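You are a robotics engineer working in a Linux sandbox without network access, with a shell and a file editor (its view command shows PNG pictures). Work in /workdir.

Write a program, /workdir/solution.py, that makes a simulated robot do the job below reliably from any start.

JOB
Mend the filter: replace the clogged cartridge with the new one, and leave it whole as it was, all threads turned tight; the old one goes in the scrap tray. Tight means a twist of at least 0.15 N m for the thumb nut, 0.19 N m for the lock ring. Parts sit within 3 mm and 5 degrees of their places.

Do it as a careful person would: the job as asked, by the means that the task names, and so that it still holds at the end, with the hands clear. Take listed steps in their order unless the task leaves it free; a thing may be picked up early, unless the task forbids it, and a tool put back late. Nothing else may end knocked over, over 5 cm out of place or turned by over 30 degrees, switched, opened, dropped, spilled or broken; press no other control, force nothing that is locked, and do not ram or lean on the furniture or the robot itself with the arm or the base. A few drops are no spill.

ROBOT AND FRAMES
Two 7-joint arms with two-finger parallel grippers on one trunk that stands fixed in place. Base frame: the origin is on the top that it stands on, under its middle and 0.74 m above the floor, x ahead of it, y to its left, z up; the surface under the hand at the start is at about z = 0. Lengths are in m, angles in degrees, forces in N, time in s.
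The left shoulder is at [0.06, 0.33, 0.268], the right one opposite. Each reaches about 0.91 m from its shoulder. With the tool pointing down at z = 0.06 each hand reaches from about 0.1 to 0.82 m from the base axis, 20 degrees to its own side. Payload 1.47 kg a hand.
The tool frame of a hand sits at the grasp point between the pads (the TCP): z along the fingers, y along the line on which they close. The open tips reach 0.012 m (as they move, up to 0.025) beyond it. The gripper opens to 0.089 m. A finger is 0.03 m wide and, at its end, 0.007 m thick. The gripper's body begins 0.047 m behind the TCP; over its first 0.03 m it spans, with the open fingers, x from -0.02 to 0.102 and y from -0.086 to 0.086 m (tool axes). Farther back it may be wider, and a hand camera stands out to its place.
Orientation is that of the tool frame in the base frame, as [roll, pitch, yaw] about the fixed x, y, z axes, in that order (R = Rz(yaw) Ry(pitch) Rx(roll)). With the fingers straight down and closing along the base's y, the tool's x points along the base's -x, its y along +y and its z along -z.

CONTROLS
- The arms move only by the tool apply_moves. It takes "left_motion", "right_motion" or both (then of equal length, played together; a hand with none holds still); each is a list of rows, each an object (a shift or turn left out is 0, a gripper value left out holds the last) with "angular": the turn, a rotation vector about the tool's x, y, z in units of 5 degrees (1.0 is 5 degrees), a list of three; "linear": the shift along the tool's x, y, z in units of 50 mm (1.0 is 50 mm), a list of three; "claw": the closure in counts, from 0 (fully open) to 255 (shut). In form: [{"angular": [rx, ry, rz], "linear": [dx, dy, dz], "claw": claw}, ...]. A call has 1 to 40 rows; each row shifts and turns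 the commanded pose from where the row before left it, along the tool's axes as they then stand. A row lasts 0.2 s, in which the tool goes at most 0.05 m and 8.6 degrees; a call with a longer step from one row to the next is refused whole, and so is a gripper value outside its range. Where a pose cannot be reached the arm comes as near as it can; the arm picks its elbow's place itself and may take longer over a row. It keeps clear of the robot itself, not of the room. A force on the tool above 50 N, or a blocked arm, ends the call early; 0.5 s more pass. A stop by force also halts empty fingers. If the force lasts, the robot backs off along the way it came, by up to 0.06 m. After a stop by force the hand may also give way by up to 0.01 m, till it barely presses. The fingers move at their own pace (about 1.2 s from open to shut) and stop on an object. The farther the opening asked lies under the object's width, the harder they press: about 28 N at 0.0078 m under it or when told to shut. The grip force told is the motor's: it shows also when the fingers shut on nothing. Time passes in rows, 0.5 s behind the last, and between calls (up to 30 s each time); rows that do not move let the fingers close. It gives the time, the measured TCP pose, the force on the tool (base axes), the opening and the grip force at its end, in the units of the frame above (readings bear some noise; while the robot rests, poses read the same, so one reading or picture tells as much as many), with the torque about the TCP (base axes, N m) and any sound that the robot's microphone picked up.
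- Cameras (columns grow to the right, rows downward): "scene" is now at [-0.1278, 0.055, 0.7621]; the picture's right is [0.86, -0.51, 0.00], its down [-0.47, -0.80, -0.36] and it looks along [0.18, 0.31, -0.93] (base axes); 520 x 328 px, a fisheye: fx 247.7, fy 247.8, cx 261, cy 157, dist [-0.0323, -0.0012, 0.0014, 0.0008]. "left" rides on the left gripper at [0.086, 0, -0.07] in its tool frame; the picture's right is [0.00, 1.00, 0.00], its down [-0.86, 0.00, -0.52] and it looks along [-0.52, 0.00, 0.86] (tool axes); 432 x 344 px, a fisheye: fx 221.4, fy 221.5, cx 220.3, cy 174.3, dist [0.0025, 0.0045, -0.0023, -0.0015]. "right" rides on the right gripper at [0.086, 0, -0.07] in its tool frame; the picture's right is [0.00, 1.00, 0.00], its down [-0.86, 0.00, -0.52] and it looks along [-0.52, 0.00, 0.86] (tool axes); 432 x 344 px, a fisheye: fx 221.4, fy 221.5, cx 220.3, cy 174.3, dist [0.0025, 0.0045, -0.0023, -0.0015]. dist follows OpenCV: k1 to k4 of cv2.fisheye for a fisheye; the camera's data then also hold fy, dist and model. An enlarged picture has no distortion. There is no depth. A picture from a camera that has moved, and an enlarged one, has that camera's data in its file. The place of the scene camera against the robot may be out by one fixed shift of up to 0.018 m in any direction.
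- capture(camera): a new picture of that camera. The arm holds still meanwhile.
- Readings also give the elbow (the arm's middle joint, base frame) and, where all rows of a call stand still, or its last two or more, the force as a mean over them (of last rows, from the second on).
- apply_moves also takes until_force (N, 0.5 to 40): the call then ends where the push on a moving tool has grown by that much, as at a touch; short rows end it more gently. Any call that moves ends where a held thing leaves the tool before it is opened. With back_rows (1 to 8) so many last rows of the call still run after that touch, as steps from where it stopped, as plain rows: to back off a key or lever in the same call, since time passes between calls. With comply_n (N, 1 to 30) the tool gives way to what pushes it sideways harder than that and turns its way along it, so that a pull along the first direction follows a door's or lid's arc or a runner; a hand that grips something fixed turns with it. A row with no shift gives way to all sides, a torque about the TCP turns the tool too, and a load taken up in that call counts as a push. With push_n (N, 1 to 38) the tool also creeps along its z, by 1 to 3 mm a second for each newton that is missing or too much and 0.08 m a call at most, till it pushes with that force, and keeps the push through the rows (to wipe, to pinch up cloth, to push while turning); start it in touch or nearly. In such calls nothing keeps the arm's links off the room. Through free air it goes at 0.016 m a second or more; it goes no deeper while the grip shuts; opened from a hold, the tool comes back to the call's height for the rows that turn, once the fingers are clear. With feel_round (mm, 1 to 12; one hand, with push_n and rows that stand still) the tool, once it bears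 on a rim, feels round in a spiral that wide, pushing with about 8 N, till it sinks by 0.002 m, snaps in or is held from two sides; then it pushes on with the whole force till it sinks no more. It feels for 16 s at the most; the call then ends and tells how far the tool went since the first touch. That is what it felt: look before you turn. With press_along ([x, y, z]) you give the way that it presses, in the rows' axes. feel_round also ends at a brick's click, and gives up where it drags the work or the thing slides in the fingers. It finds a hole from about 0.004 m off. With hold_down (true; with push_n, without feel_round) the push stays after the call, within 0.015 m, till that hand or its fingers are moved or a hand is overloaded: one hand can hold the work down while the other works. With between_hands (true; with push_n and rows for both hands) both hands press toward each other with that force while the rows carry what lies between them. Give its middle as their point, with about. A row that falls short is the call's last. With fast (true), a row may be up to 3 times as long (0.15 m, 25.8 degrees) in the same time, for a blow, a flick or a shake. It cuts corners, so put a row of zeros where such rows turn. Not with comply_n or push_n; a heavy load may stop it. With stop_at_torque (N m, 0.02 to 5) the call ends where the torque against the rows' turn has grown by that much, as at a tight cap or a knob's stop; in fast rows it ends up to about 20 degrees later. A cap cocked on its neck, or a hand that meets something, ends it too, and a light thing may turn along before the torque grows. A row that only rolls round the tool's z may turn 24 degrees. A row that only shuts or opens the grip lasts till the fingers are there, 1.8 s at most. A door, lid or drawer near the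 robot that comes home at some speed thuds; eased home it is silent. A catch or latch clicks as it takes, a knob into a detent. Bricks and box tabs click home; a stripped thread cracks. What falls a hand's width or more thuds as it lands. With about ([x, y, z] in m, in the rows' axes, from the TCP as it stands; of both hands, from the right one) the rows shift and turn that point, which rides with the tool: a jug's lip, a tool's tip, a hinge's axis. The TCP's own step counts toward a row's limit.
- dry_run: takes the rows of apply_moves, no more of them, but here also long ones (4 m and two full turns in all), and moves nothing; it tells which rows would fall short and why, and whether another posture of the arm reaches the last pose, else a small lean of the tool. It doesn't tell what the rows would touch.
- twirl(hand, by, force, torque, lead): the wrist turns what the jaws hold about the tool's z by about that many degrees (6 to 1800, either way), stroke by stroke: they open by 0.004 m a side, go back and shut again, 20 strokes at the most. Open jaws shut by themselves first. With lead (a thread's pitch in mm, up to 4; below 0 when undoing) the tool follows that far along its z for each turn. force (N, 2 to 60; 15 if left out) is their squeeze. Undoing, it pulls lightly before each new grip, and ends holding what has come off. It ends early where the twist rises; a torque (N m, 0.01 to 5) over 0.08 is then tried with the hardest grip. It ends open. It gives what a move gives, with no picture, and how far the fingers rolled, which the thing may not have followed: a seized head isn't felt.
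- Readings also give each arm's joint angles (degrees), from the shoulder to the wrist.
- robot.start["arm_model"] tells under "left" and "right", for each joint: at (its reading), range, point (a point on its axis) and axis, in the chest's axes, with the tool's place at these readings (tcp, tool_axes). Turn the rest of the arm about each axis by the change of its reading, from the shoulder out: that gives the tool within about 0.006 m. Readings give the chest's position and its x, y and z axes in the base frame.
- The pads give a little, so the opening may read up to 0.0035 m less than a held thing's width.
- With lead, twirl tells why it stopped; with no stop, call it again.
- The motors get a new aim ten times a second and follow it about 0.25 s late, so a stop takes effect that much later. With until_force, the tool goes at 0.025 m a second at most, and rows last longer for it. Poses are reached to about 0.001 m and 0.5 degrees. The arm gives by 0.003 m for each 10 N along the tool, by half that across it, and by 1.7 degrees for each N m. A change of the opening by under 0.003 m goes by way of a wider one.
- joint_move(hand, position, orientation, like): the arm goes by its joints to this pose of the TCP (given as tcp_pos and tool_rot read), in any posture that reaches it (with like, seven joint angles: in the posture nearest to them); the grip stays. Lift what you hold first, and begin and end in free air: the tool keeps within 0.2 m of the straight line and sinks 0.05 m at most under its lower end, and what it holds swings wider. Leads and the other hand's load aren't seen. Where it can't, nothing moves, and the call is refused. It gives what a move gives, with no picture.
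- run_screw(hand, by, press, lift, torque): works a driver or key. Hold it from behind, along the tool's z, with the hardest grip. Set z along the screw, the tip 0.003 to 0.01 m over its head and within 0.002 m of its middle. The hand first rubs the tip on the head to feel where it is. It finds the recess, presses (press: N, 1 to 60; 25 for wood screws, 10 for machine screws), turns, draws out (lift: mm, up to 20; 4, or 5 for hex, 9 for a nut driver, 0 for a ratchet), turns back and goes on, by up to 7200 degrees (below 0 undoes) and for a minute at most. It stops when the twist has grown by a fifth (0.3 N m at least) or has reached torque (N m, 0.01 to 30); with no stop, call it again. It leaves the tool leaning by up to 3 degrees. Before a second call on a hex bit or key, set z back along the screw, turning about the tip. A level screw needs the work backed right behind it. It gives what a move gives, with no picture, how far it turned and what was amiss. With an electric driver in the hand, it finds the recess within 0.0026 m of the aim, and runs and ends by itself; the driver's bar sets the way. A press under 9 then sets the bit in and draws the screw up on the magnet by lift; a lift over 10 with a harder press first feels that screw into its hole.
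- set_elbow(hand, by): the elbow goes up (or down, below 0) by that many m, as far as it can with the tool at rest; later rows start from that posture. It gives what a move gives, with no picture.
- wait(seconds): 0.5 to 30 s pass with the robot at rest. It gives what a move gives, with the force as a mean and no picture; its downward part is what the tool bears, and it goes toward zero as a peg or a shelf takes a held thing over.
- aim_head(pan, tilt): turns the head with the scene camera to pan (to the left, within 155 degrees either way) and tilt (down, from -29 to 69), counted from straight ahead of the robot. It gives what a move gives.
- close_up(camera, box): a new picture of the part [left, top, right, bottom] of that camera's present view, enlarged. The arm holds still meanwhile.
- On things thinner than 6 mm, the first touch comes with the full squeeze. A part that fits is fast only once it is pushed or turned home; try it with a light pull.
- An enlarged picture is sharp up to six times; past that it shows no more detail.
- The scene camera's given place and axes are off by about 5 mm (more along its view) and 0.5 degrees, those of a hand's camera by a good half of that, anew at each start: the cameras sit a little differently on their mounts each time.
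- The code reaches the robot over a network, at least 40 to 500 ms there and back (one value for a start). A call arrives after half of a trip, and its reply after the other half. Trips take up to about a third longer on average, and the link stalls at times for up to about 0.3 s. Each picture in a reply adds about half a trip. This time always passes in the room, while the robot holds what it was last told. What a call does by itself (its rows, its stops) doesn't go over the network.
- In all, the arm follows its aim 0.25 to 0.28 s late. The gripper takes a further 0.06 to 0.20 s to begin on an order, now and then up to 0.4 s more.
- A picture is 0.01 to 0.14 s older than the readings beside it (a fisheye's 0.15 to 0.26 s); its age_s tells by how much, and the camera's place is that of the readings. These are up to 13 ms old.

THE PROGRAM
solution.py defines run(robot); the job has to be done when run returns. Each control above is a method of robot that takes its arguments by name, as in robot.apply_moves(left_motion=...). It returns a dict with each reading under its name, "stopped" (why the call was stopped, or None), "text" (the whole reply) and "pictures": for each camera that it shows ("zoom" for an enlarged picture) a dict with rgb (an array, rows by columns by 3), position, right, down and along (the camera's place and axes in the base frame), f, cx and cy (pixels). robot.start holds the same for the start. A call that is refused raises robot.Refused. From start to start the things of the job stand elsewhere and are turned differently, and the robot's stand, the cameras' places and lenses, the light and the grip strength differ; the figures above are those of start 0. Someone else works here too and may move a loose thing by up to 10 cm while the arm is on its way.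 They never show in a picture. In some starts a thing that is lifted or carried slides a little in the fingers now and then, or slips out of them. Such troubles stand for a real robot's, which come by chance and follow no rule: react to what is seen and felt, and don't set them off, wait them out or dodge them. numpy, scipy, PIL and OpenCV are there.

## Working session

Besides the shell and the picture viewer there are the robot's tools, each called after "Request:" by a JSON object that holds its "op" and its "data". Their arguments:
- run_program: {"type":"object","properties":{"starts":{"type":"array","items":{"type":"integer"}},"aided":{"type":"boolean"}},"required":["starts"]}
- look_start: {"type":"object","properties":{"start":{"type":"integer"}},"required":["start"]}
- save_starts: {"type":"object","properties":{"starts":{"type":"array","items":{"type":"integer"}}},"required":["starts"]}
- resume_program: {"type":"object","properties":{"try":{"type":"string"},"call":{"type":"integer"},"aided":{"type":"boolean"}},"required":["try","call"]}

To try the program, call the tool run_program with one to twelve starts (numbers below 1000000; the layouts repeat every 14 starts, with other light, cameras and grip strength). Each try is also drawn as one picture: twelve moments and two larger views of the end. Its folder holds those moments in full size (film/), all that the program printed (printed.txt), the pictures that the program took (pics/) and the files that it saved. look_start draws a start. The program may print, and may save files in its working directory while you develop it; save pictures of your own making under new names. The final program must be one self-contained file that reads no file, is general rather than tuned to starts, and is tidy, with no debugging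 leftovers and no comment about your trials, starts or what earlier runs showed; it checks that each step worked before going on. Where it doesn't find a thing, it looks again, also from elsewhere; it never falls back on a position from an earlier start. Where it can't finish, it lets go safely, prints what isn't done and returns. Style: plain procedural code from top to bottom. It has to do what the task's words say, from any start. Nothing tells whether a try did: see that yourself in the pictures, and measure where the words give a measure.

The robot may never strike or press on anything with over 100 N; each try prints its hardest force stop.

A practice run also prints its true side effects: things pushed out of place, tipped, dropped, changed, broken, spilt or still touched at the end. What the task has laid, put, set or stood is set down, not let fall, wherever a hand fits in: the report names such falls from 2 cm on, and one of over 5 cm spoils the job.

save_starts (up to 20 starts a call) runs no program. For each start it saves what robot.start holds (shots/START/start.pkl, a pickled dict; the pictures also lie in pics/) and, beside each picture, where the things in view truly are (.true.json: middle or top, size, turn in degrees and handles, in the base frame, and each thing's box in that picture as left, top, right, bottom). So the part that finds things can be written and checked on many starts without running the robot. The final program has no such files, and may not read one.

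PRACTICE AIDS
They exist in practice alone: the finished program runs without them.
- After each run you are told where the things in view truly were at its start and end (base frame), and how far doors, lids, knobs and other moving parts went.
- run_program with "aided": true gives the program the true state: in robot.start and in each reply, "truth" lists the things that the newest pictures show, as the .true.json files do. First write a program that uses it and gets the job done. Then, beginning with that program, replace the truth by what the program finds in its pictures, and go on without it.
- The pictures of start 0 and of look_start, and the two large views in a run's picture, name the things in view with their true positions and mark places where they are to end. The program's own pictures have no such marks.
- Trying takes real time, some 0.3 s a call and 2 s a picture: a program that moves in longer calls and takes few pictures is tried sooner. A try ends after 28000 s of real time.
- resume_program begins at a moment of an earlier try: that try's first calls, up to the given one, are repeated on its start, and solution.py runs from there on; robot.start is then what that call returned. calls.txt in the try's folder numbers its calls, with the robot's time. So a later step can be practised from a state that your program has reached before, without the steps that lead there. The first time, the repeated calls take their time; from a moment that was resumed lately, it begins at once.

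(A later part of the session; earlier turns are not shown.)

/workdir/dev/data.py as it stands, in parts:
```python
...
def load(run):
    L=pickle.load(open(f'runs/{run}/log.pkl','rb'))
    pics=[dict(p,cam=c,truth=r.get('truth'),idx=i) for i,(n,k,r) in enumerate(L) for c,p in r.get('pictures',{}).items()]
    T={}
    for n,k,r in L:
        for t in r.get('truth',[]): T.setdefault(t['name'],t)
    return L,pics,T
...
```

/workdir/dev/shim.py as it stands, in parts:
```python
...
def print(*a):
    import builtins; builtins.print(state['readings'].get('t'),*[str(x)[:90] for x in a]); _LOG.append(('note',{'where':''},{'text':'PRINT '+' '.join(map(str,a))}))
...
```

Request:
{"op": "run_program", "data": {"starts": [2002,3013,4024,5035,6046,7057,8068,9079,10090,11101,12112,13123]}}

```text
start 2002: the program ran to its end; ended at 1274 s after 763 calls; force stops 0; side effects: none; picture: runs/040_start2002/film.png
truly, at the start (base frame, m): cartridge middle [0.255, 0.126, 0.022], turned -27.0 degrees; baffle disc middle [0.277, 0.26, 0.106], turned -90.0 degrees; filter bowl middle [0.277, 0.26, 0.104], turned -90.0 degrees; thumb nut middle [0.277, 0.26, 0.118], turned -90.0 degrees; lock ring middle [0.277, 0.26, 0.053], turned -90.0 degrees; clogged cartridge middle [0.277, 0.26, 0.079], turned -90.0 degrees; scrap tray top [0.248, 0.46, 0.004], turned 159.0 degrees; filter leaflet middle [0.473, 0.14, 0.133], turned -77.0 degrees; scrap tray middle [0.248, 0.46, 0.018], turned 159.0 degrees; round locating stop middle [0.259, -0.16, 0.014], turned -90.0 degrees; spacer sleeve middle [0.329, -0.205, 0.016], turned -90.0 degrees
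truly, at the end (base frame, m): cartridge middle [0.277, 0.26, 0.079], turned -27.0 degrees; baffle disc middle [0.277, 0.26, 0.106], turned -95.0 degrees; filter bowl middle [0.277, 0.26, 0.104], turned -90.0 degrees; thumb nut middle [0.277, 0.26, 0.118], turned 28.0 degrees; lock ring middle [0.277, 0.26, 0.052], turned -132.0 degrees; clogged cartridge middle [0.251, 0.461, 0.026], turned -105.0 degrees; scrap tray top [0.248, 0.46, 0.004], turned 159.0 degrees; spacer sleeve middle [0.329, -0.265, 0.016], turned -90.0 degrees; rest pad middle [0.261, -0.277, 0.006], turned -90.0 degrees; spacer sleeve middle [0.329, -0.205, 0.016], turned -90.0 degrees; rest pad middle [0.261, -0.219, 0.006], turned -90.0 degrees; filter leaflet middle [0.473, 0.14, 0.133], turned -77.0 degrees; round locating stop middle [0.259, -0.16, 0.014], turned -90.0 degrees; pine rail blank middle [0.184, -0.203, 0.01], turned -90.0 degrees; scrap tray middle [0.248, 0.46, 0.018], turned 159.0 degrees; jig leaflet middle [0.555, -0.495, 0.133], turned -90.0 degrees
The filter is mended.

start 3013: the program ran to its end; ended at 1202 s after 690 calls; force stops 0; side effects: none; picture: runs/040_start3013/film.png
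truly, at the start (base frame, m): cartridge middle [0.344, 0.337, 0.022], turned 122.0 degrees; baffle disc middle [0.277, 0.26, 0.106], turned -90.0 degrees; filter bowl middle [0.277, 0.26, 0.104], turned -90.0 degrees; thumb nut middle [0.277, 0.26, 0.118], turned -90.0 degrees; lock ring middle [0.277, 0.26, 0.053], turned -90.0 degrees; clogged cartridge middle [0.277, 0.26, 0.079], turned -90.0 degrees; scrap tray top [0.215, 0.421, 0.004], turned 172.0 degrees; filter leaflet middle [0.537, 0.297, 0.133], turned -95.0 degrees; scrap tray middle [0.215, 0.421, 0.018], turned 172.0 degrees; round locating stop middle [0.259, -0.16, 0.014], turned -90.0 degrees; spacer sleeve middle [0.329, -0.205, 0.016], turned -90.0 degrees
truly, at the end (base frame, m): cartridge middle [0.277, 0.26, 0.079], turned 121.0 degrees; baffle disc middle [0.277, 0.26, 0.106], turned -91.0 degrees; filter bowl middle [0.277, 0.26, 0.104], turned -90.0 degrees; thumb nut middle [0.277, 0.26, 0.118], turned 39.0 degrees; lock ring middle [0.277, 0.26, 0.052], turned -141.0 degrees; clogged cartridge middle [0.22, 0.424, 0.026], turned -7.0 degrees; scrap tray top [0.215, 0.421, 0.004], turned 172.0 degrees; spacer sleeve middle [0.329, -0.265, 0.016], turned -90.0 degrees; rest pad middle [0.261, -0.277, 0.006], turned -90.0 degrees; spacer sleeve middle [0.329, -0.205, 0.016], turned -90.0 degrees; rest pad middle [0.261, -0.219, 0.006], turned -90.0 degrees; round locating stop middle [0.259, -0.16, 0.014], turned -90.0 degrees; filter leaflet middle [0.537, 0.297, 0.133], turned -95.0 degrees; pine rail blank middle [0.184, -0.203, 0.01], turned -90.0 degrees; scrap tray middle [0.215, 0.421, 0.018], turned 172.0 degrees; jig leaflet middle [0.556, -0.495, 0.133], turned -90.0 degrees
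The filter is mended.

start 4024: the program ran to its end; ended at 1266 s after 642 calls; force stops 0; side effects: none; picture: runs/040_start4024/film.png
truly, at the start (base frame, m): cartridge middle [0.134, 0.082, 0.022], turned -13.0 degrees; baffle disc middle [0.238, 0.059, 0.106], turned -135.0 degrees; filter bowl middle [0.238, 0.059, 0.104], turned -135.0 degrees; thumb nut middle [0.238, 0.059, 0.118], turned -135.0 degrees; lock ring middle [0.238, 0.059, 0.053], turned -135.0 degrees; scrap tray top [0.214, 0.282, 0.004], turned 171.0 degrees; filter leaflet middle [0.489, -0.013, 0.133], turned -148.0 degrees
truly, at the end (base frame, m): cartridge middle [0.238, 0.058, 0.079], turned -14.0 degrees; baffle disc middle [0.238, 0.059, 0.106], turned -135.0 degrees; filter bowl middle [0.239, 0.059, 0.104], turned -135.0 degrees; thumb nut middle [0.238, 0.059, 0.118], turned -3.0 degrees; lock ring middle [0.238, 0.059, 0.052], turned -152.0 degrees; clogged cartridge middle [0.213, 0.288, 0.026], turned -105.0 degrees; scrap tray top [0.214, 0.282, 0.004], turned 171.0 degrees; scrap tray middle [0.214, 0.282, 0.018], turned 171.0 degrees; filter leaflet middle [0.489, -0.013, 0.133], turned -148.0 degrees
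The filter is mended.

start 5035: the program ran to its end; ended at 1205 s after 704 calls; force stops 0; side effects: none; picture: runs/040_start5035/film.png
truly, at the start (base frame, m): cartridge middle [0.276, 0.045, 0.022], turned 34.0 degrees; baffle disc middle [0.277, 0.16, 0.106], turned -90.0 degrees; filter bowl middle [0.277, 0.16, 0.104], turned -90.0 degrees; thumb nut middle [0.277, 0.16, 0.118], turned -90.0 degrees; lock ring middle [0.277, 0.16, 0.053], turned -90.0 degrees; clogged cartridge middle [0.277, 0.16, 0.079], turned -90.0 degrees; scrap tray top [0.219, 0.358, 0.004], turned -150.0 degrees; filter leaflet middle [0.531, 0.101, 0.133], turned -79.0 degrees; scrap tray middle [0.219, 0.358, 0.018], turned -150.0 degrees
truly, at the end (base frame, m): cartridge middle [0.277, 0.16, 0.079], turned 33.0 degrees; baffle disc middle [0.277, 0.16, 0.106], turned -90.0 degrees; filter bowl middle [0.277, 0.159, 0.104], turned -89.0 degrees; thumb nut middle [0.277, 0.16, 0.118], turned 38.0 degrees; lock ring middle [0.277, 0.16, 0.052], turned -132.0 degrees; clogged cartridge middle [0.221, 0.364, 0.026], turned -60.0 degrees; scrap tray top [0.219, 0.358, 0.004], turned -150.0 degrees; spacer sleeve middle [0.329, -0.305, 0.016], turned -90.0 degrees; round locating stop middle [0.259, -0.26, 0.014], turned -90.0 degrees; spacer sleeve middle [0.329, -0.365, 0.016], turned -90.0 degrees; rest pad middle [0.261, -0.319, 0.006], turned -90.0 degrees; scrap tray middle [0.219, 0.358, 0.018], turned -150.0 degrees; rest pad middle [0.261, -0.377, 0.006], turned -90.0 degrees; pine rail blank middle [0.184, -0.303, 0.01], turned -90.0 degrees; filter leaflet middle [0.531, 0.101, 0.133], turned -79.0 degrees
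The filter is mended.

start 6046: the program ran to its end; ended at 1151 s after 637 calls; force stops 0; side effects: none; picture: runs/040_start6046/film.png
truly, at the start (base frame, m): cartridge middle [0.256, 0.262, 0.022], turned 41.0 degrees; baffle disc middle [0.238, 0.059, 0.106], turned -135.0 degrees; filter bowl middle [0.238, 0.059, 0.104], turned -135.0 degrees; thumb nut middle [0.238, 0.059, 0.118], turned -135.0 degrees; lock ring middle [0.238, 0.059, 0.053], turned -135.0 degrees; clogged cartridge middle [0.238, 0.059, 0.079], turned -135.0 degrees; scrap tray top [0.402, 0.218, 0.004], turned -130.0 degrees; filter leaflet middle [0.488, -0.014, 0.133], turned -119.0 degrees; scrap tray middle [0.402, 0.218, 0.018], turned -130.0 degrees
truly, at the end (base frame, m): cartridge middle [0.238, 0.058, 0.079], turned 41.0 degrees; baffle disc middle [0.239, 0.058, 0.106], turned -135.0 degrees; filter bowl middle [0.238, 0.058, 0.104], turned -135.0 degrees; thumb nut middle [0.238, 0.059, 0.118], turned -5.0 degrees; lock ring middle [0.238, 0.059, 0.052], turned -168.0 degrees; clogged cartridge middle [0.403, 0.224, 0.026], turned 143.0 degrees; scrap tray top [0.402, 0.218, 0.004], turned -130.0 degrees; scrap tray middle [0.402, 0.218, 0.018], turned -130.0 degrees; filter leaflet middle [0.488, -0.014, 0.133], turned -119.0 degrees
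The filter is mended.

start 7057: the program ran to its end; ended at 1349 s after 770 calls; force stops 0; side effects: none; picture: runs/040_start7057/film.png
truly, at the start (base frame, m): cartridge middle [0.205, 0.36, 0.022], turned 71.0 degrees; baffle disc middle [0.277, 0.26, 0.106], turned -90.0 degrees; filter bowl middle [0.277, 0.26, 0.104], turned -90.0 degrees; thumb nut middle [0.277, 0.26, 0.118], turned -90.0 degrees; lock ring middle [0.277, 0.26, 0.053], turned -90.0 degrees; clogged cartridge middle [0.277, 0.26, 0.079], turned -90.0 degrees; scrap tray top [0.148, 0.493, 0.004], turned -103.0 degrees; filter leaflet middle [0.458, 0.377, 0.133], turned -79.0 degrees; spacer sleeve middle [0.329, -0.205, 0.016], turned -90.0 degrees; round locating stop middle [0.259, -0.16, 0.014], turned -90.0 degrees; scrap tray middle [0.148, 0.493, 0.018], turned -103.0 degrees; spacer sleeve middle [0.329, -0.265, 0.016], turned -90.0 degrees
truly, at the end (base frame, m): cartridge middle [0.277, 0.26, 0.079], turned 70.0 degrees; baffle disc middle [0.277, 0.259, 0.106], turned -91.0 degrees; filter bowl middle [0.277, 0.26, 0.104], turned 14.0 degrees; thumb nut middle [0.277, 0.26, 0.118], turned 41.0 degrees; lock ring middle [0.277, 0.26, 0.052], turned -15.0 degrees; filter leaflet middle [0.458, 0.377, 0.133], turned -79.0 degrees; spacer sleeve middle [0.329, -0.265, 0.016], turned -90.0 degrees; rest pad middle [0.261, -0.277, 0.006], turned -90.0 degrees; spacer sleeve middle [0.329, -0.205, 0.016], turned -90.0 degrees; rest pad middle [0.261, -0.219, 0.006], turned -90.0 degrees; round locating stop middle [0.259, -0.16, 0.014], turned -90.0 degrees; pine rail blank middle [0.184, -0.203, 0.01], turned -90.0 degrees; scrap tray middle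 [0.148, 0.493, 0.018], turned -103.0 degrees; jig leaflet middle [0.555, -0.495, 0.133], turned -90.0 degrees
The filter is mended.

start 8068: the program ran to its end; ended at 1291 s after 691 calls; force stops 0; side effects: none; picture: runs/040_start8068/film.png
truly, at the start (base frame, m): cartridge middle [0.27, 0.149, 0.022], turned -174.0 degrees; baffle disc middle [0.277, 0.26, 0.106], turned -90.0 degrees; filter bowl middle [0.277, 0.26, 0.104], turned -90.0 degrees; thumb nut middle [0.277, 0.26, 0.118], turned -90.0 degrees; lock ring middle [0.277, 0.26, 0.053], turned -90.0 degrees; clogged cartridge middle [0.277, 0.26, 0.079], turned -90.0 degrees; scrap tray top [0.182, 0.441, 0.004], turned -68.0 degrees; filter leaflet middle [0.503, 0.229, 0.133], turned -103.0 degrees; round locating stop middle [0.259, -0.16, 0.014], turned -90.0 degrees; spacer sleeve middle [0.329, -0.205, 0.016], turned -90.0 degrees
truly, at the end (base frame, m): cartridge middle [0.278, 0.26, 0.079], turned -174.0 degrees; baffle disc middle [0.277, 0.259, 0.106], turned -90.0 degrees; filter bowl middle [0.277, 0.259, 0.104], turned -90.0 degrees; thumb nut middle [0.277, 0.26, 0.118], turned 43.0 degrees; lock ring middle [0.277, 0.26, 0.052], turned -131.0 degrees; clogged cartridge middle [0.185, 0.444, 0.026], turned -31.0 degrees; scrap tray top [0.182, 0.441, 0.004], turned -68.0 degrees; spacer sleeve middle [0.329, -0.265, 0.016], turned -90.0 degrees; rest pad middle [0.261, -0.277, 0.006], turned -90.0 degrees; spacer sleeve middle [0.329, -0.205, 0.016], turned -90.0 degrees; filter leaflet middle [0.503, 0.229, 0.133], turned -103.0 degrees; rest pad middle [0.261, -0.219, 0.006], turned -90.0 degrees; round locating stop middle [0.259, -0.16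, 0.014], turned -90.0 degrees; pine rail blank middle [0.184, -0.203, 0.01], turned -90.0 degrees; scrap tray middle [0.182, 0.441, 0.018], turned -68.0 degrees; jig leaflet middle [0.555, -0.495, 0.133], turned -90.0 degrees
The filter is mended.

start 9079: the program ran to its end; ended at 1276 s after 695 calls; force stops 0; side effects: none; picture: runs/040_start9079/film.png
truly, at the start (base frame, m): cartridge middle [0.177, 0.235, 0.022], turned 106.0 degrees; baffle disc middle [0.277, 0.16, 0.106], turned -90.0 degrees; filter bowl middle [0.277, 0.16, 0.104], turned -90.0 degrees; thumb nut middle [0.277, 0.16, 0.118], turned -90.0 degrees; lock ring middle [0.277, 0.16, 0.053], turned -90.0 degrees; clogged cartridge middle [0.277, 0.16, 0.079], turned -90.0 degrees; scrap tray top [0.244, 0.387, 0.004], turned -85.0 degrees; filter leaflet middle [0.522, 0.164, 0.133], turned -70.0 degrees; scrap tray middle [0.244, 0.387, 0.018], turned -85.0 degrees
truly, at the end (base frame, m): cartridge middle [0.277, 0.16, 0.079], turned 100.0 degrees; baffle disc middle [0.277, 0.16, 0.106], turned -90.0 degrees; filter bowl middle [0.277, 0.159, 0.104], turned -89.0 degrees; thumb nut middle [0.277, 0.16, 0.118], turned 99.0 degrees; lock ring middle [0.277, 0.16, 0.052], turned -105.0 degrees; clogged cartridge middle [0.253, 0.391, 0.026], turned -30.0 degrees; scrap tray top [0.244, 0.387, 0.004], turned -85.0 degrees; spacer sleeve middle [0.329, -0.305, 0.016], turned -90.0 degrees; round locating stop middle [0.259, -0.26, 0.014], turned -90.0 degrees; spacer sleeve middle [0.329, -0.365, 0.016], turned -90.0 degrees; rest pad middle [0.261, -0.319, 0.006], turned -90.0 degrees; rest pad middle [0.261, -0.377, 0.006], turned -90.0 degrees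; pine rail blank middle [0.184, -0.303, 0.01], turned -90.0 degrees; scrap tray middle [0.244, 0.387, 0.018], turned -85.0 degrees; filter leaflet middle [0.522, 0.164, 0.133], turned -70.0 degrees
Trying again: the thumb nut slipped out of the fingers.
The filter is mended.

start 10090: the program ran to its end; ended at 1168 s after 605 calls; force stops 0; side effects: none; picture: runs/040_start10090/film.png
truly, at the start (base frame, m): cartridge middle [0.161, 0.01, 0.022], turned 179.0 degrees; baffle disc middle [0.238, 0.059, 0.106], turned -135.0 degrees; filter bowl middle [0.238, 0.059, 0.104], turned -135.0 degrees; thumb nut middle [0.238, 0.059, 0.118], turned -135.0 degrees; lock ring middle [0.238, 0.059, 0.053], turned -135.0 degrees; clogged cartridge middle [0.238, 0.059, 0.079], turned -135.0 degrees; scrap tray top [0.2, 0.208, 0.004], turned 100.0 degrees; filter leaflet middle [0.469, -0.079, 0.133], turned -132.0 degrees; scrap tray middle [0.2, 0.208, 0.018], turned 100.0 degrees
truly, at the end (base frame, m): cartridge middle [0.238, 0.058, 0.079], turned 179.0 degrees; baffle disc middle [0.238, 0.059, 0.106], turned -127.0 degrees; filter bowl middle [0.238, 0.058, 0.104], turned -135.0 degrees; thumb nut middle [0.238, 0.059, 0.118], turned -7.0 degrees; lock ring middle [0.238, 0.059, 0.052], turned -156.0 degrees; clogged cartridge middle [0.204, 0.213, 0.026], turned -91.0 degrees; scrap tray top [0.2, 0.208, 0.004], turned 100.0 degrees; scrap tray middle [0.2, 0.208, 0.018], turned 100.0 degrees; filter leaflet middle [0.469, -0.079, 0.133], turned -132.0 degrees
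The filter is mended.

start 11101: the program ran to its end; ended at 1310 s after 682 calls; force stops 0; side effects: none; picture: runs/040_start11101/film.png
truly, at the start (base frame, m): cartridge middle [0.208, 0.223, 0.022], turned 69.0 degrees; baffle disc middle [0.277, 0.16, 0.106], turned -90.0 degrees; filter bowl middle [0.277, 0.16, 0.104], turned -90.0 degrees; thumb nut middle [0.277, 0.16, 0.118], turned -90.0 degrees; lock ring middle [0.277, 0.16, 0.053], turned -90.0 degrees; clogged cartridge middle [0.277, 0.16, 0.079], turned -90.0 degrees; scrap tray top [0.324, 0.302, 0.004], turned 118.0 degrees; filter leaflet middle [0.555, 0.086, 0.133], turned -88.0 degrees; scrap tray middle [0.324, 0.302, 0.018], turned 118.0 degrees
truly, at the end (base frame, m): cartridge middle [0.277, 0.16, 0.079], turned 69.0 degrees; baffle disc middle [0.277, 0.159, 0.106], turned -90.0 degrees; filter bowl middle [0.277, 0.16, 0.104], turned -83.0 degrees; thumb nut middle [0.277, 0.16, 0.118], turned 43.0 degrees; lock ring middle [0.277, 0.16, 0.052], turned -106.0 degrees; clogged cartridge middle [0.328, 0.305, 0.026], turned -140.0 degrees; scrap tray top [0.324, 0.302, 0.004], turned 118.0 degrees; spacer sleeve middle [0.329, -0.305, 0.016], turned -90.0 degrees; round locating stop middle [0.259, -0.26, 0.014], turned -90.0 degrees; scrap tray middle [0.324, 0.302, 0.018], turned 118.0 degrees; spacer sleeve middle [0.329, -0.365, 0.016], turned -90.0 degrees; rest pad middle [0.261, -0.319, 0.006], turned -90.0 degrees; rest pad middle [0.261, -0.377, 0.006], turned -90.0 degrees; pine rail blank middle [0.184, -0.303, 0.01], turned -90.0 degrees; filter leaflet middle [0.555, 0.086, 0.133], turned -88.0 degrees
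The filter is mended.

start 12112: the program ran to its end; ended at 1262 s after 674 calls; force stops 0; side effects: none; picture: runs/040_start12112/film.png
truly, at the start (base frame, m): cartridge middle [0.144, 0.222, 0.022], turned -176.0 degrees; baffle disc middle [0.277, 0.16, 0.106], turned -90.0 degrees; filter bowl middle [0.277, 0.16, 0.104], turned -90.0 degrees; thumb nut middle [0.277, 0.16, 0.118], turned -90.0 degrees; lock ring middle [0.277, 0.16, 0.053], turned -90.0 degrees; clogged cartridge middle [0.277, 0.16, 0.079], turned -90.0 degrees; scrap tray top [0.273, 0.338, 0.004], turned 97.0 degrees; filter leaflet middle [0.538, 0.159, 0.133], turned -85.0 degrees; scrap tray middle [0.273, 0.338, 0.018], turned 97.0 degrees
truly, at the end (base frame, m): cartridge middle [0.277, 0.16, 0.079], turned -177.0 degrees; baffle disc middle [0.277, 0.159, 0.106], turned -90.0 degrees; filter bowl middle [0.277, 0.16, 0.104], turned -89.0 degrees; thumb nut middle [0.277, 0.16, 0.118], turned 39.0 degrees; lock ring middle [0.277, 0.16, 0.052], turned -102.0 degrees; clogged cartridge middle [0.28, 0.341, 0.026], turned -45.0 degrees; scrap tray top [0.273, 0.338, 0.004], turned 97.0 degrees; spacer sleeve middle [0.329, -0.305, 0.016], turned -90.0 degrees; round locating stop middle [0.259, -0.26, 0.014], turned -90.0 degrees; scrap tray middle [0.273, 0.338, 0.018], turned 97.0 degrees; spacer sleeve middle [0.329, -0.365, 0.016], turned -90.0 degrees; rest pad middle [0.261, -0.319, 0.006], turned -90.0 degrees; rest pad middle [0.261, -0.377, 0.006], turned -90.0 degrees; pine rail blank middle [0.184, -0.303, 0.01], turned -90.0 degrees; filter leaflet middle [0.538, 0.159, 0.133], turned -85.0 degrees
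The filter is mended.

start 13123: the program ran to its end; ended at 1330 s after 697 calls; force stops 0; side effects: none; picture: runs/040_start13123/film.png
truly, at the start (base frame, m): cartridge middle [0.101, 0.19, 0.022], turned -37.0 degrees; baffle disc middle [0.277, 0.16, 0.106], turned -90.0 degrees; filter bowl middle [0.277, 0.16, 0.104], turned -90.0 degrees; thumb nut middle [0.277, 0.16, 0.118], turned -90.0 degrees; lock ring middle [0.277, 0.16, 0.053], turned -90.0 degrees; clogged cartridge middle [0.277, 0.16, 0.079], turned -90.0 degrees; scrap tray top [0.292, 0.319, 0.004], turned 158.0 degrees; filter leaflet middle [0.541, 0.184, 0.133], turned -76.0 degrees; scrap tray middle [0.292, 0.319, 0.018], turned 158.0 degrees
truly, at the end (base frame, m): cartridge middle [0.277, 0.16, 0.079], turned -37.0 degrees; baffle disc middle [0.277, 0.16, 0.106], turned -98.0 degrees; filter bowl middle [0.277, 0.16, 0.104], turned -89.0 degrees; thumb nut middle [0.277, 0.16, 0.118], turned 39.0 degrees; lock ring middle [0.277, 0.16, 0.052], turned -138.0 degrees; clogged cartridge middle [0.293, 0.319, 0.026], turned -89.0 degrees; scrap tray top [0.292, 0.319, 0.004], turned 158.0 degrees; spacer sleeve middle [0.329, -0.305, 0.016], turned -90.0 degrees; round locating stop middle [0.259, -0.26, 0.014], turned -90.0 degrees; scrap tray middle [0.292, 0.319, 0.018], turned 158.0 degrees; spacer sleeve middle [0.329, -0.365, 0.016], turned -90.0 degrees; rest pad middle [0.261, -0.319, 0.006], turned -90.0 degrees; rest pad middle [0.261, -0.377, 0.006], turned -90.0 degrees; pine rail blank middle [0.184, -0.303, 0.01], turned -90.0 degrees; filter leaflet middle [0.541, 0.184, 0.133], turned -76.0 degrees
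The filter is mended.
```

```bash
cd /workdir; python - <<'EOF'
import glob,cv2,numpy as np,json
d='runs/040_start7057/pics/'
fs=sorted(glob.glob(d+'*_left.json'),key=lambda f:int(f.split('/')[-1].split('_')[0]))
hi=[f for f in fs if json.load(open(f))['position'][2]>.37][-2:]; print(hi)
top=np.hstack([cv2.resize(cv2.imread(f[:-4]+'png'),(640,510)) for f in hi])
film=cv2.imread('runs/040_start7057/film.png'); cv2.imwrite('pics/m.png',np.vstack([top,film[600:]]))
EOF
```

```text
['runs/040_start7057/pics/437_left.json', 'runs/040_start7057/pics/440_left.json']
```

View /workdir/pics/m.png

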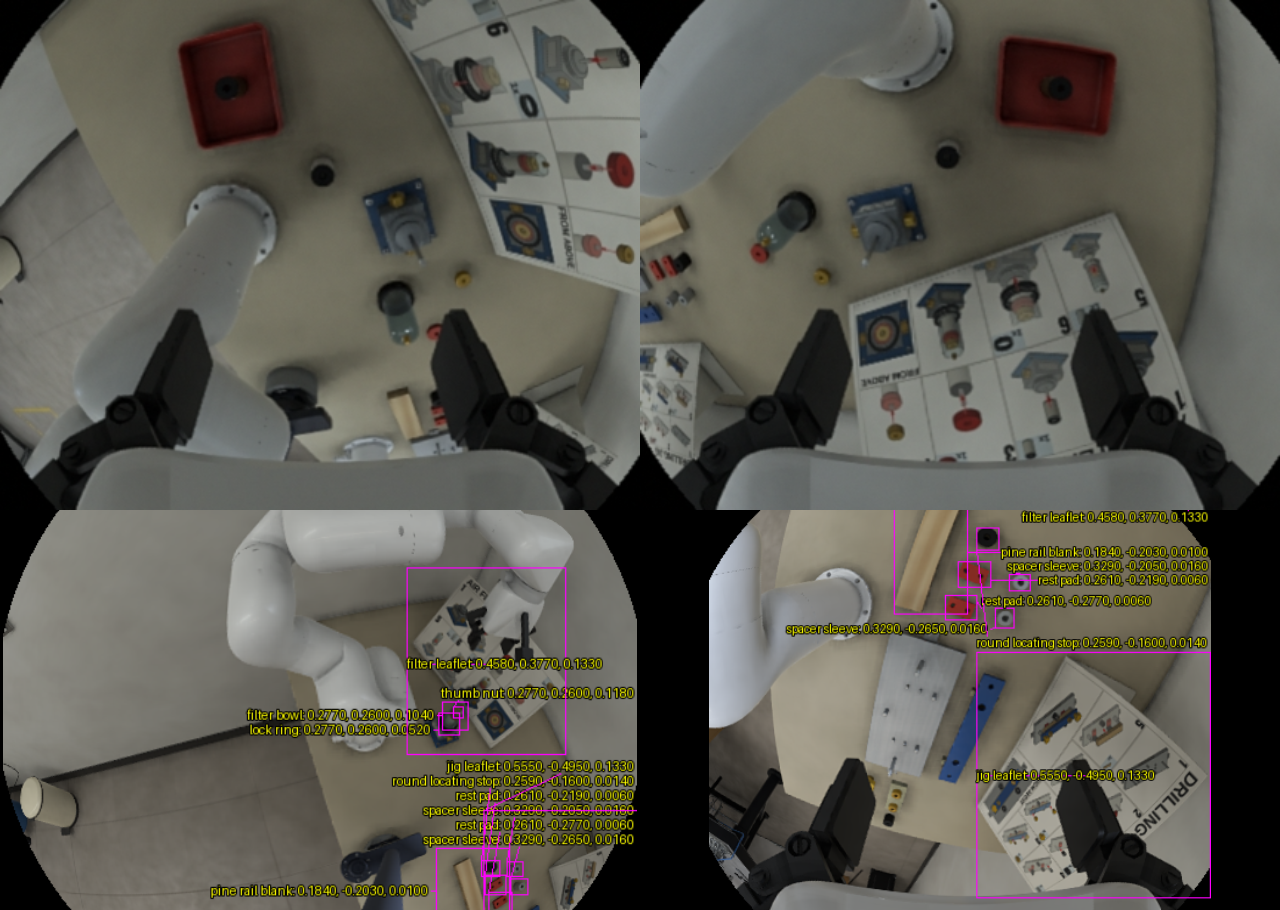

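Request:
{"op": "run_program", "data": {"starts": [14008,14011,28008,28011,42011,56006,70010,84012]}}

```text
start 14008: the program ran to its end; ended at 1152 s after 602 calls; force stops 0; side effects: none; picture: runs/041_start14008/film.png
truly, at the start (base frame, m): cartridge middle [0.263, 0.229, 0.022], turned 44.0 degrees; baffle disc middle [0.277, 0.11, 0.106], turned -90.0 degrees; filter bowl middle [0.277, 0.11, 0.104], turned -90.0 degrees; thumb nut middle [0.277, 0.11, 0.118], turned -90.0 degrees; lock ring middle [0.277, 0.11, 0.053], turned -90.0 degrees; clogged cartridge middle [0.277, 0.11, 0.079], turned -90.0 degrees; scrap tray top [0.264, 0.379, 0.004], turned -86.0 degrees; scrap tray middle [0.264, 0.379, 0.018], turned -86.0 degrees; filter leaflet middle [0.538, 0.196, 0.133], turned -85.0 degrees
truly, at the end (base frame, m): cartridge middle [0.277, 0.11, 0.079], turned 29.0 degrees; baffle disc middle [0.277, 0.11, 0.106], turned -90.0 degrees; filter bowl middle [0.277, 0.11, 0.104], turned -91.0 degrees; thumb nut middle [0.277, 0.11, 0.118], turned -105.0 degrees; lock ring middle [0.277, 0.11, 0.052], turned -122.0 degrees; clogged cartridge middle [0.268, 0.385, 0.026], turned -31.0 degrees; scrap tray top [0.264, 0.379, 0.004], turned -86.0 degrees; round locating stop middle [0.259, -0.31, 0.014], turned -90.0 degrees; spacer sleeve middle [0.329, -0.355, 0.016], turned -90.0 degrees; scrap tray middle [0.264, 0.379, 0.018], turned -86.0 degrees; rest pad middle [0.261, -0.369, 0.006], turned -90.0 degrees; spacer sleeve middle [0.329, -0.415, 0.016], turned -90.0 degrees; pine rail blank middle [0.184, -0.353, 0.01], turned -90.0 degrees; rest pad middle [0.261, -0.427, 0.006], turned -90.0 degrees; filter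 leaflet middle [0.538, 0.196, 0.133], turned -85.0 degrees
The filter is mended.

start 14011: the program ran to its end; ended at 1256 s after 687 calls; force stops 0; side effects: none; picture: runs/041_start14011/film.png
truly, at the start (base frame, m): cartridge middle [0.086, 0.048, 0.022], turned -67.0 degrees; baffle disc middle [0.168, -0.012, 0.106], turned -135.0 degrees; filter bowl middle [0.168, -0.012, 0.104], turned -135.0 degrees; thumb nut middle [0.168, -0.012, 0.118], turned -135.0 degrees; lock ring middle [0.168, -0.012, 0.053], turned -135.0 degrees; clogged cartridge middle [0.168, -0.012, 0.079], turned -135.0 degrees; scrap tray top [0.243, 0.253, 0.004], turned -106.0 degrees; filter leaflet middle [0.388, -0.059, 0.133], turned -144.0 degrees; scrap tray middle [0.243, 0.253, 0.018], turned -106.0 degrees
truly, at the end (base frame, m): cartridge middle [0.168, -0.012, 0.079], turned -68.0 degrees; baffle disc middle [0.167, -0.012, 0.106], turned -135.0 degrees; filter bowl middle [0.167, -0.012, 0.104], turned -134.0 degrees; thumb nut middle [0.168, -0.012, 0.118], turned -5.0 degrees; lock ring middle [0.168, -0.012, 0.052], turned 173.0 degrees; clogged cartridge middle [0.244, 0.247, 0.026], turned -60.0 degrees; scrap tray top [0.243, 0.253, 0.004], turned -106.0 degrees; scrap tray middle [0.243, 0.253, 0.018], turned -106.0 degrees; filter leaflet middle [0.388, -0.059, 0.133], turned -144.0 degrees
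The filter is mended.

start 28008: the program ran to its end; ended at 1237 s after 685 calls; force stops 0; side effects: none; picture: runs/041_start28008/film.png
truly, at the start (base frame, m): cartridge middle [0.263, 0.229, 0.022], turned 44.0 degrees; baffle disc middle [0.277, 0.11, 0.106], turned -90.0 degrees; filter bowl middle [0.277, 0.11, 0.104], turned -90.0 degrees; thumb nut middle [0.277, 0.11, 0.118], turned -90.0 degrees; lock ring middle [0.277, 0.11, 0.053], turned -90.0 degrees; clogged cartridge middle [0.277, 0.11, 0.079], turned -90.0 degrees; scrap tray top [0.264, 0.379, 0.004], turned -86.0 degrees; filter leaflet middle [0.538, 0.196, 0.133], turned -85.0 degrees; scrap tray middle [0.264, 0.379, 0.018], turned -86.0 degrees
truly, at the end (base frame, m): cartridge middle [0.277, 0.11, 0.079], turned 29.0 degrees; baffle disc middle [0.277, 0.11, 0.106], turned 93.0 degrees; filter bowl middle [0.277, 0.11, 0.104], turned -90.0 degrees; thumb nut middle [0.277, 0.11, 0.118], turned 49.0 degrees; lock ring middle [0.277, 0.11, 0.052], turned -129.0 degrees; clogged cartridge middle [0.269, 0.376, 0.026], turned -30.0 degrees; scrap tray top [0.264, 0.379, 0.004], turned -86.0 degrees; round locating stop middle [0.259, -0.31, 0.014], turned -90.0 degrees; spacer sleeve middle [0.329, -0.355, 0.016], turned -90.0 degrees; scrap tray middle [0.264, 0.379, 0.018], turned -86.0 degrees; rest pad middle [0.261, -0.369, 0.006], turned -90.0 degrees; spacer sleeve middle [0.329, -0.415, 0.016], turned -90.0 degrees; pine rail blank middle [0.184, -0.353, 0.01], turned -90.0 degrees; rest pad middle [0.261, -0.427, 0.006], turned -90.0 degrees; filter leaflet middle [0.538, 0.196, 0.133], turned -85.0 degrees
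Trying again: the baffle disc slipped out of the fingers.
Trying again: the fingers did not get hold of the thumb nut.
The filter is mended.

start 28011: the program ran to its end; ended at 1466 s after 694 calls; force stops 0; side effects: none; picture: runs/041_start28011/film.png
truly, at the start (base frame, m): cartridge middle [0.086, 0.048, 0.022], turned -67.0 degrees; baffle disc middle [0.168, -0.012, 0.106], turned -135.0 degrees; filter bowl middle [0.168, -0.012, 0.104], turned -135.0 degrees; thumb nut middle [0.168, -0.012, 0.118], turned -135.0 degrees; lock ring middle [0.168, -0.012, 0.053], turned -135.0 degrees; clogged cartridge middle [0.168, -0.012, 0.079], turned -135.0 degrees; scrap tray top [0.243, 0.253, 0.004], turned -106.0 degrees; filter leaflet middle [0.388, -0.059, 0.133], turned -144.0 degrees; scrap tray middle [0.243, 0.253, 0.018], turned -106.0 degrees
truly, at the end (base frame, m): cartridge middle [0.168, -0.013, 0.079], turned -68.0 degrees; baffle disc middle [0.168, -0.012, 0.106], turned -135.0 degrees; filter bowl middle [0.167, -0.012, 0.104], turned -135.0 degrees; thumb nut middle [0.168, -0.012, 0.118], turned -7.0 degrees; lock ring middle [0.168, -0.012, 0.052], turned -176.0 degrees; clogged cartridge middle [0.244, 0.26, 0.026], turned -150.0 degrees; scrap tray top [0.243, 0.253, 0.004], turned -106.0 degrees; scrap tray middle [0.243, 0.253, 0.018], turned -106.0 degrees; filter leaflet middle [0.388, -0.059, 0.133], turned -144.0 degrees
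The filter is mended.

start 42011: the program ran to its end; ended at 1225 s after 706 calls; force stops 0; side effects: none; picture: runs/041_start42011/film.png
truly, at the start (base frame, m): cartridge middle [0.086, 0.048, 0.022], turned -67.0 degrees; baffle disc middle [0.168, -0.012, 0.106], turned -135.0 degrees; filter bowl middle [0.168, -0.012, 0.104], turned -135.0 degrees; thumb nut middle [0.168, -0.012, 0.118], turned -135.0 degrees; lock ring middle [0.168, -0.012, 0.053], turned -135.0 degrees; clogged cartridge middle [0.168, -0.012, 0.079], turned -135.0 degrees; scrap tray top [0.243, 0.253, 0.004], turned -106.0 degrees; filter leaflet middle [0.388, -0.059, 0.133], turned -144.0 degrees; scrap tray middle [0.243, 0.253, 0.018], turned -106.0 degrees
truly, at the end (base frame, m): cartridge middle [0.168, -0.012, 0.079], turned -68.0 degrees; baffle disc middle [0.168, -0.012, 0.106], turned -134.0 degrees; filter bowl middle [0.167, -0.012, 0.104], turned -136.0 degrees; thumb nut middle [0.168, -0.012, 0.118], turned -4.0 degrees; lock ring middle [0.168, -0.012, 0.052], turned 172.0 degrees; clogged cartridge middle [0.243, 0.26, 0.026], turned -149.0 degrees; scrap tray top [0.243, 0.253, 0.004], turned -106.0 degrees; scrap tray middle [0.243, 0.253, 0.018], turned -106.0 degrees; filter leaflet middle [0.388, -0.059, 0.133], turned -144.0 degrees
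The filter is mended.

start 56006: the program ran to its end; ended at 1310 s after 637 calls; force stops 0; side effects: none; picture: runs/041_start56006/film.png
truly, at the start (base frame, m): cartridge middle [0.134, 0.082, 0.022], turned -13.0 degrees; baffle disc middle [0.238, 0.059, 0.106], turned -135.0 degrees; filter bowl middle [0.238, 0.059, 0.104], turned -135.0 degrees; thumb nut middle [0.238, 0.059, 0.118], turned -135.0 degrees; lock ring middle [0.238, 0.059, 0.053], turned -135.0 degrees; clogged cartridge middle [0.238, 0.059, 0.079], turned -135.0 degrees; scrap tray top [0.214, 0.282, 0.004], turned 171.0 degrees; filter leaflet middle [0.489, -0.013, 0.133], turned -148.0 degrees; scrap tray middle [0.214, 0.282, 0.018], turned 171.0 degrees
truly, at the end (base frame, m): cartridge middle [0.238, 0.058, 0.079], turned -14.0 degrees; baffle disc middle [0.239, 0.059, 0.106], turned -136.0 degrees; filter bowl middle [0.238, 0.058, 0.104], turned -135.0 degrees; thumb nut middle [0.238, 0.059, 0.118], turned -5.0 degrees; lock ring middle [0.238, 0.059, 0.052], turned -166.0 degrees; clogged cartridge middle [0.217, 0.283, 0.026], turned -90.0 degrees; scrap tray top [0.214, 0.282, 0.004], turned 171.0 degrees; scrap tray middle [0.214, 0.282, 0.018], turned 171.0 degrees; filter leaflet middle [0.489, -0.013, 0.133], turned -148.0 degrees
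The filter is mended.

start 70010: the program ran to its end; ended at 1310 s after 635 calls; force stops 0; side effects: none; picture: runs/041_start70010/film.png
truly, at the start (base frame, m): cartridge middle [0.161, 0.01, 0.022], turned 179.0 degrees; baffle disc middle [0.238, 0.059, 0.106], turned -135.0 degrees; filter bowl middle [0.238, 0.059, 0.104], turned -135.0 degrees; thumb nut middle [0.238, 0.059, 0.118], turned -135.0 degrees; lock ring middle [0.238, 0.059, 0.053], turned -135.0 degrees; clogged cartridge middle [0.238, 0.059, 0.079], turned -135.0 degrees; scrap tray top [0.2, 0.208, 0.004], turned 100.0 degrees; filter leaflet middle [0.469, -0.079, 0.133], turned -132.0 degrees; scrap tray middle [0.2, 0.208, 0.018], turned 100.0 degrees
truly, at the end (base frame, m): cartridge middle [0.238, 0.059, 0.079], turned 179.0 degrees; baffle disc middle [0.238, 0.059, 0.106], turned -136.0 degrees; filter bowl middle [0.238, 0.059, 0.104], turned -135.0 degrees; thumb nut middle [0.238, 0.059, 0.118], turned -3.0 degrees; lock ring middle [0.238, 0.059, 0.052], turned -171.0 degrees; clogged cartridge middle [0.2, 0.208, 0.026], turned -90.0 degrees; scrap tray top [0.2, 0.208, 0.004], turned 100.0 degrees; scrap tray middle [0.2, 0.208, 0.018], turned 100.0 degrees; filter leaflet middle [0.469, -0.079, 0.133], turned -132.0 degrees
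Trying again: the fingers did not get hold of the thumb nut.
The filter is mended.

start 84012: the program ran to its end; ended at 1224 s after 633 calls; force stops 0; side effects: none; picture: runs/041_start84012/film.png
truly, at the start (base frame, m): cartridge middle [0.256, 0.262, 0.022], turned 41.0 degrees; baffle disc middle [0.238, 0.059, 0.106], turned -135.0 degrees; filter bowl middle [0.238, 0.059, 0.104], turned -135.0 degrees; thumb nut middle [0.238, 0.059, 0.118], turned -135.0 degrees; lock ring middle [0.238, 0.059, 0.053], turned -135.0 degrees; clogged cartridge middle [0.238, 0.059, 0.079], turned -135.0 degrees; scrap tray top [0.402, 0.218, 0.004], turned -130.0 degrees; filter leaflet middle [0.488, -0.014, 0.133], turned -119.0 degrees
truly, at the end (base frame, m): cartridge middle [0.239, 0.058, 0.079], turned 41.0 degrees; baffle disc middle [0.238, 0.058, 0.106], turned -135.0 degrees; filter bowl middle [0.238, 0.059, 0.104], turned -135.0 degrees; thumb nut middle [0.238, 0.059, 0.118], turned -7.0 degrees; lock ring middle [0.238, 0.059, 0.052], turned -158.0 degrees; clogged cartridge middle [0.405, 0.224, 0.026], turned -90.0 degrees; scrap tray top [0.402, 0.218, 0.004], turned -130.0 degrees; scrap tray middle [0.402, 0.218, 0.018], turned -130.0 degrees; filter leaflet middle [0.488, -0.014, 0.133], turned -119.0 degrees
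The filter is mended.
```

```bash
cd /workdir && cmp solution.py final_v5.py && echo same && python -c "import ast,sys; ast.parse(open('solution.py').read()); print('parses')" && wc -l solution.py && grep -nE "truth|open\(|pickle|imwrite|\.save\(" solution.py | head
```

```text
same
parses
1578 solution.py
```

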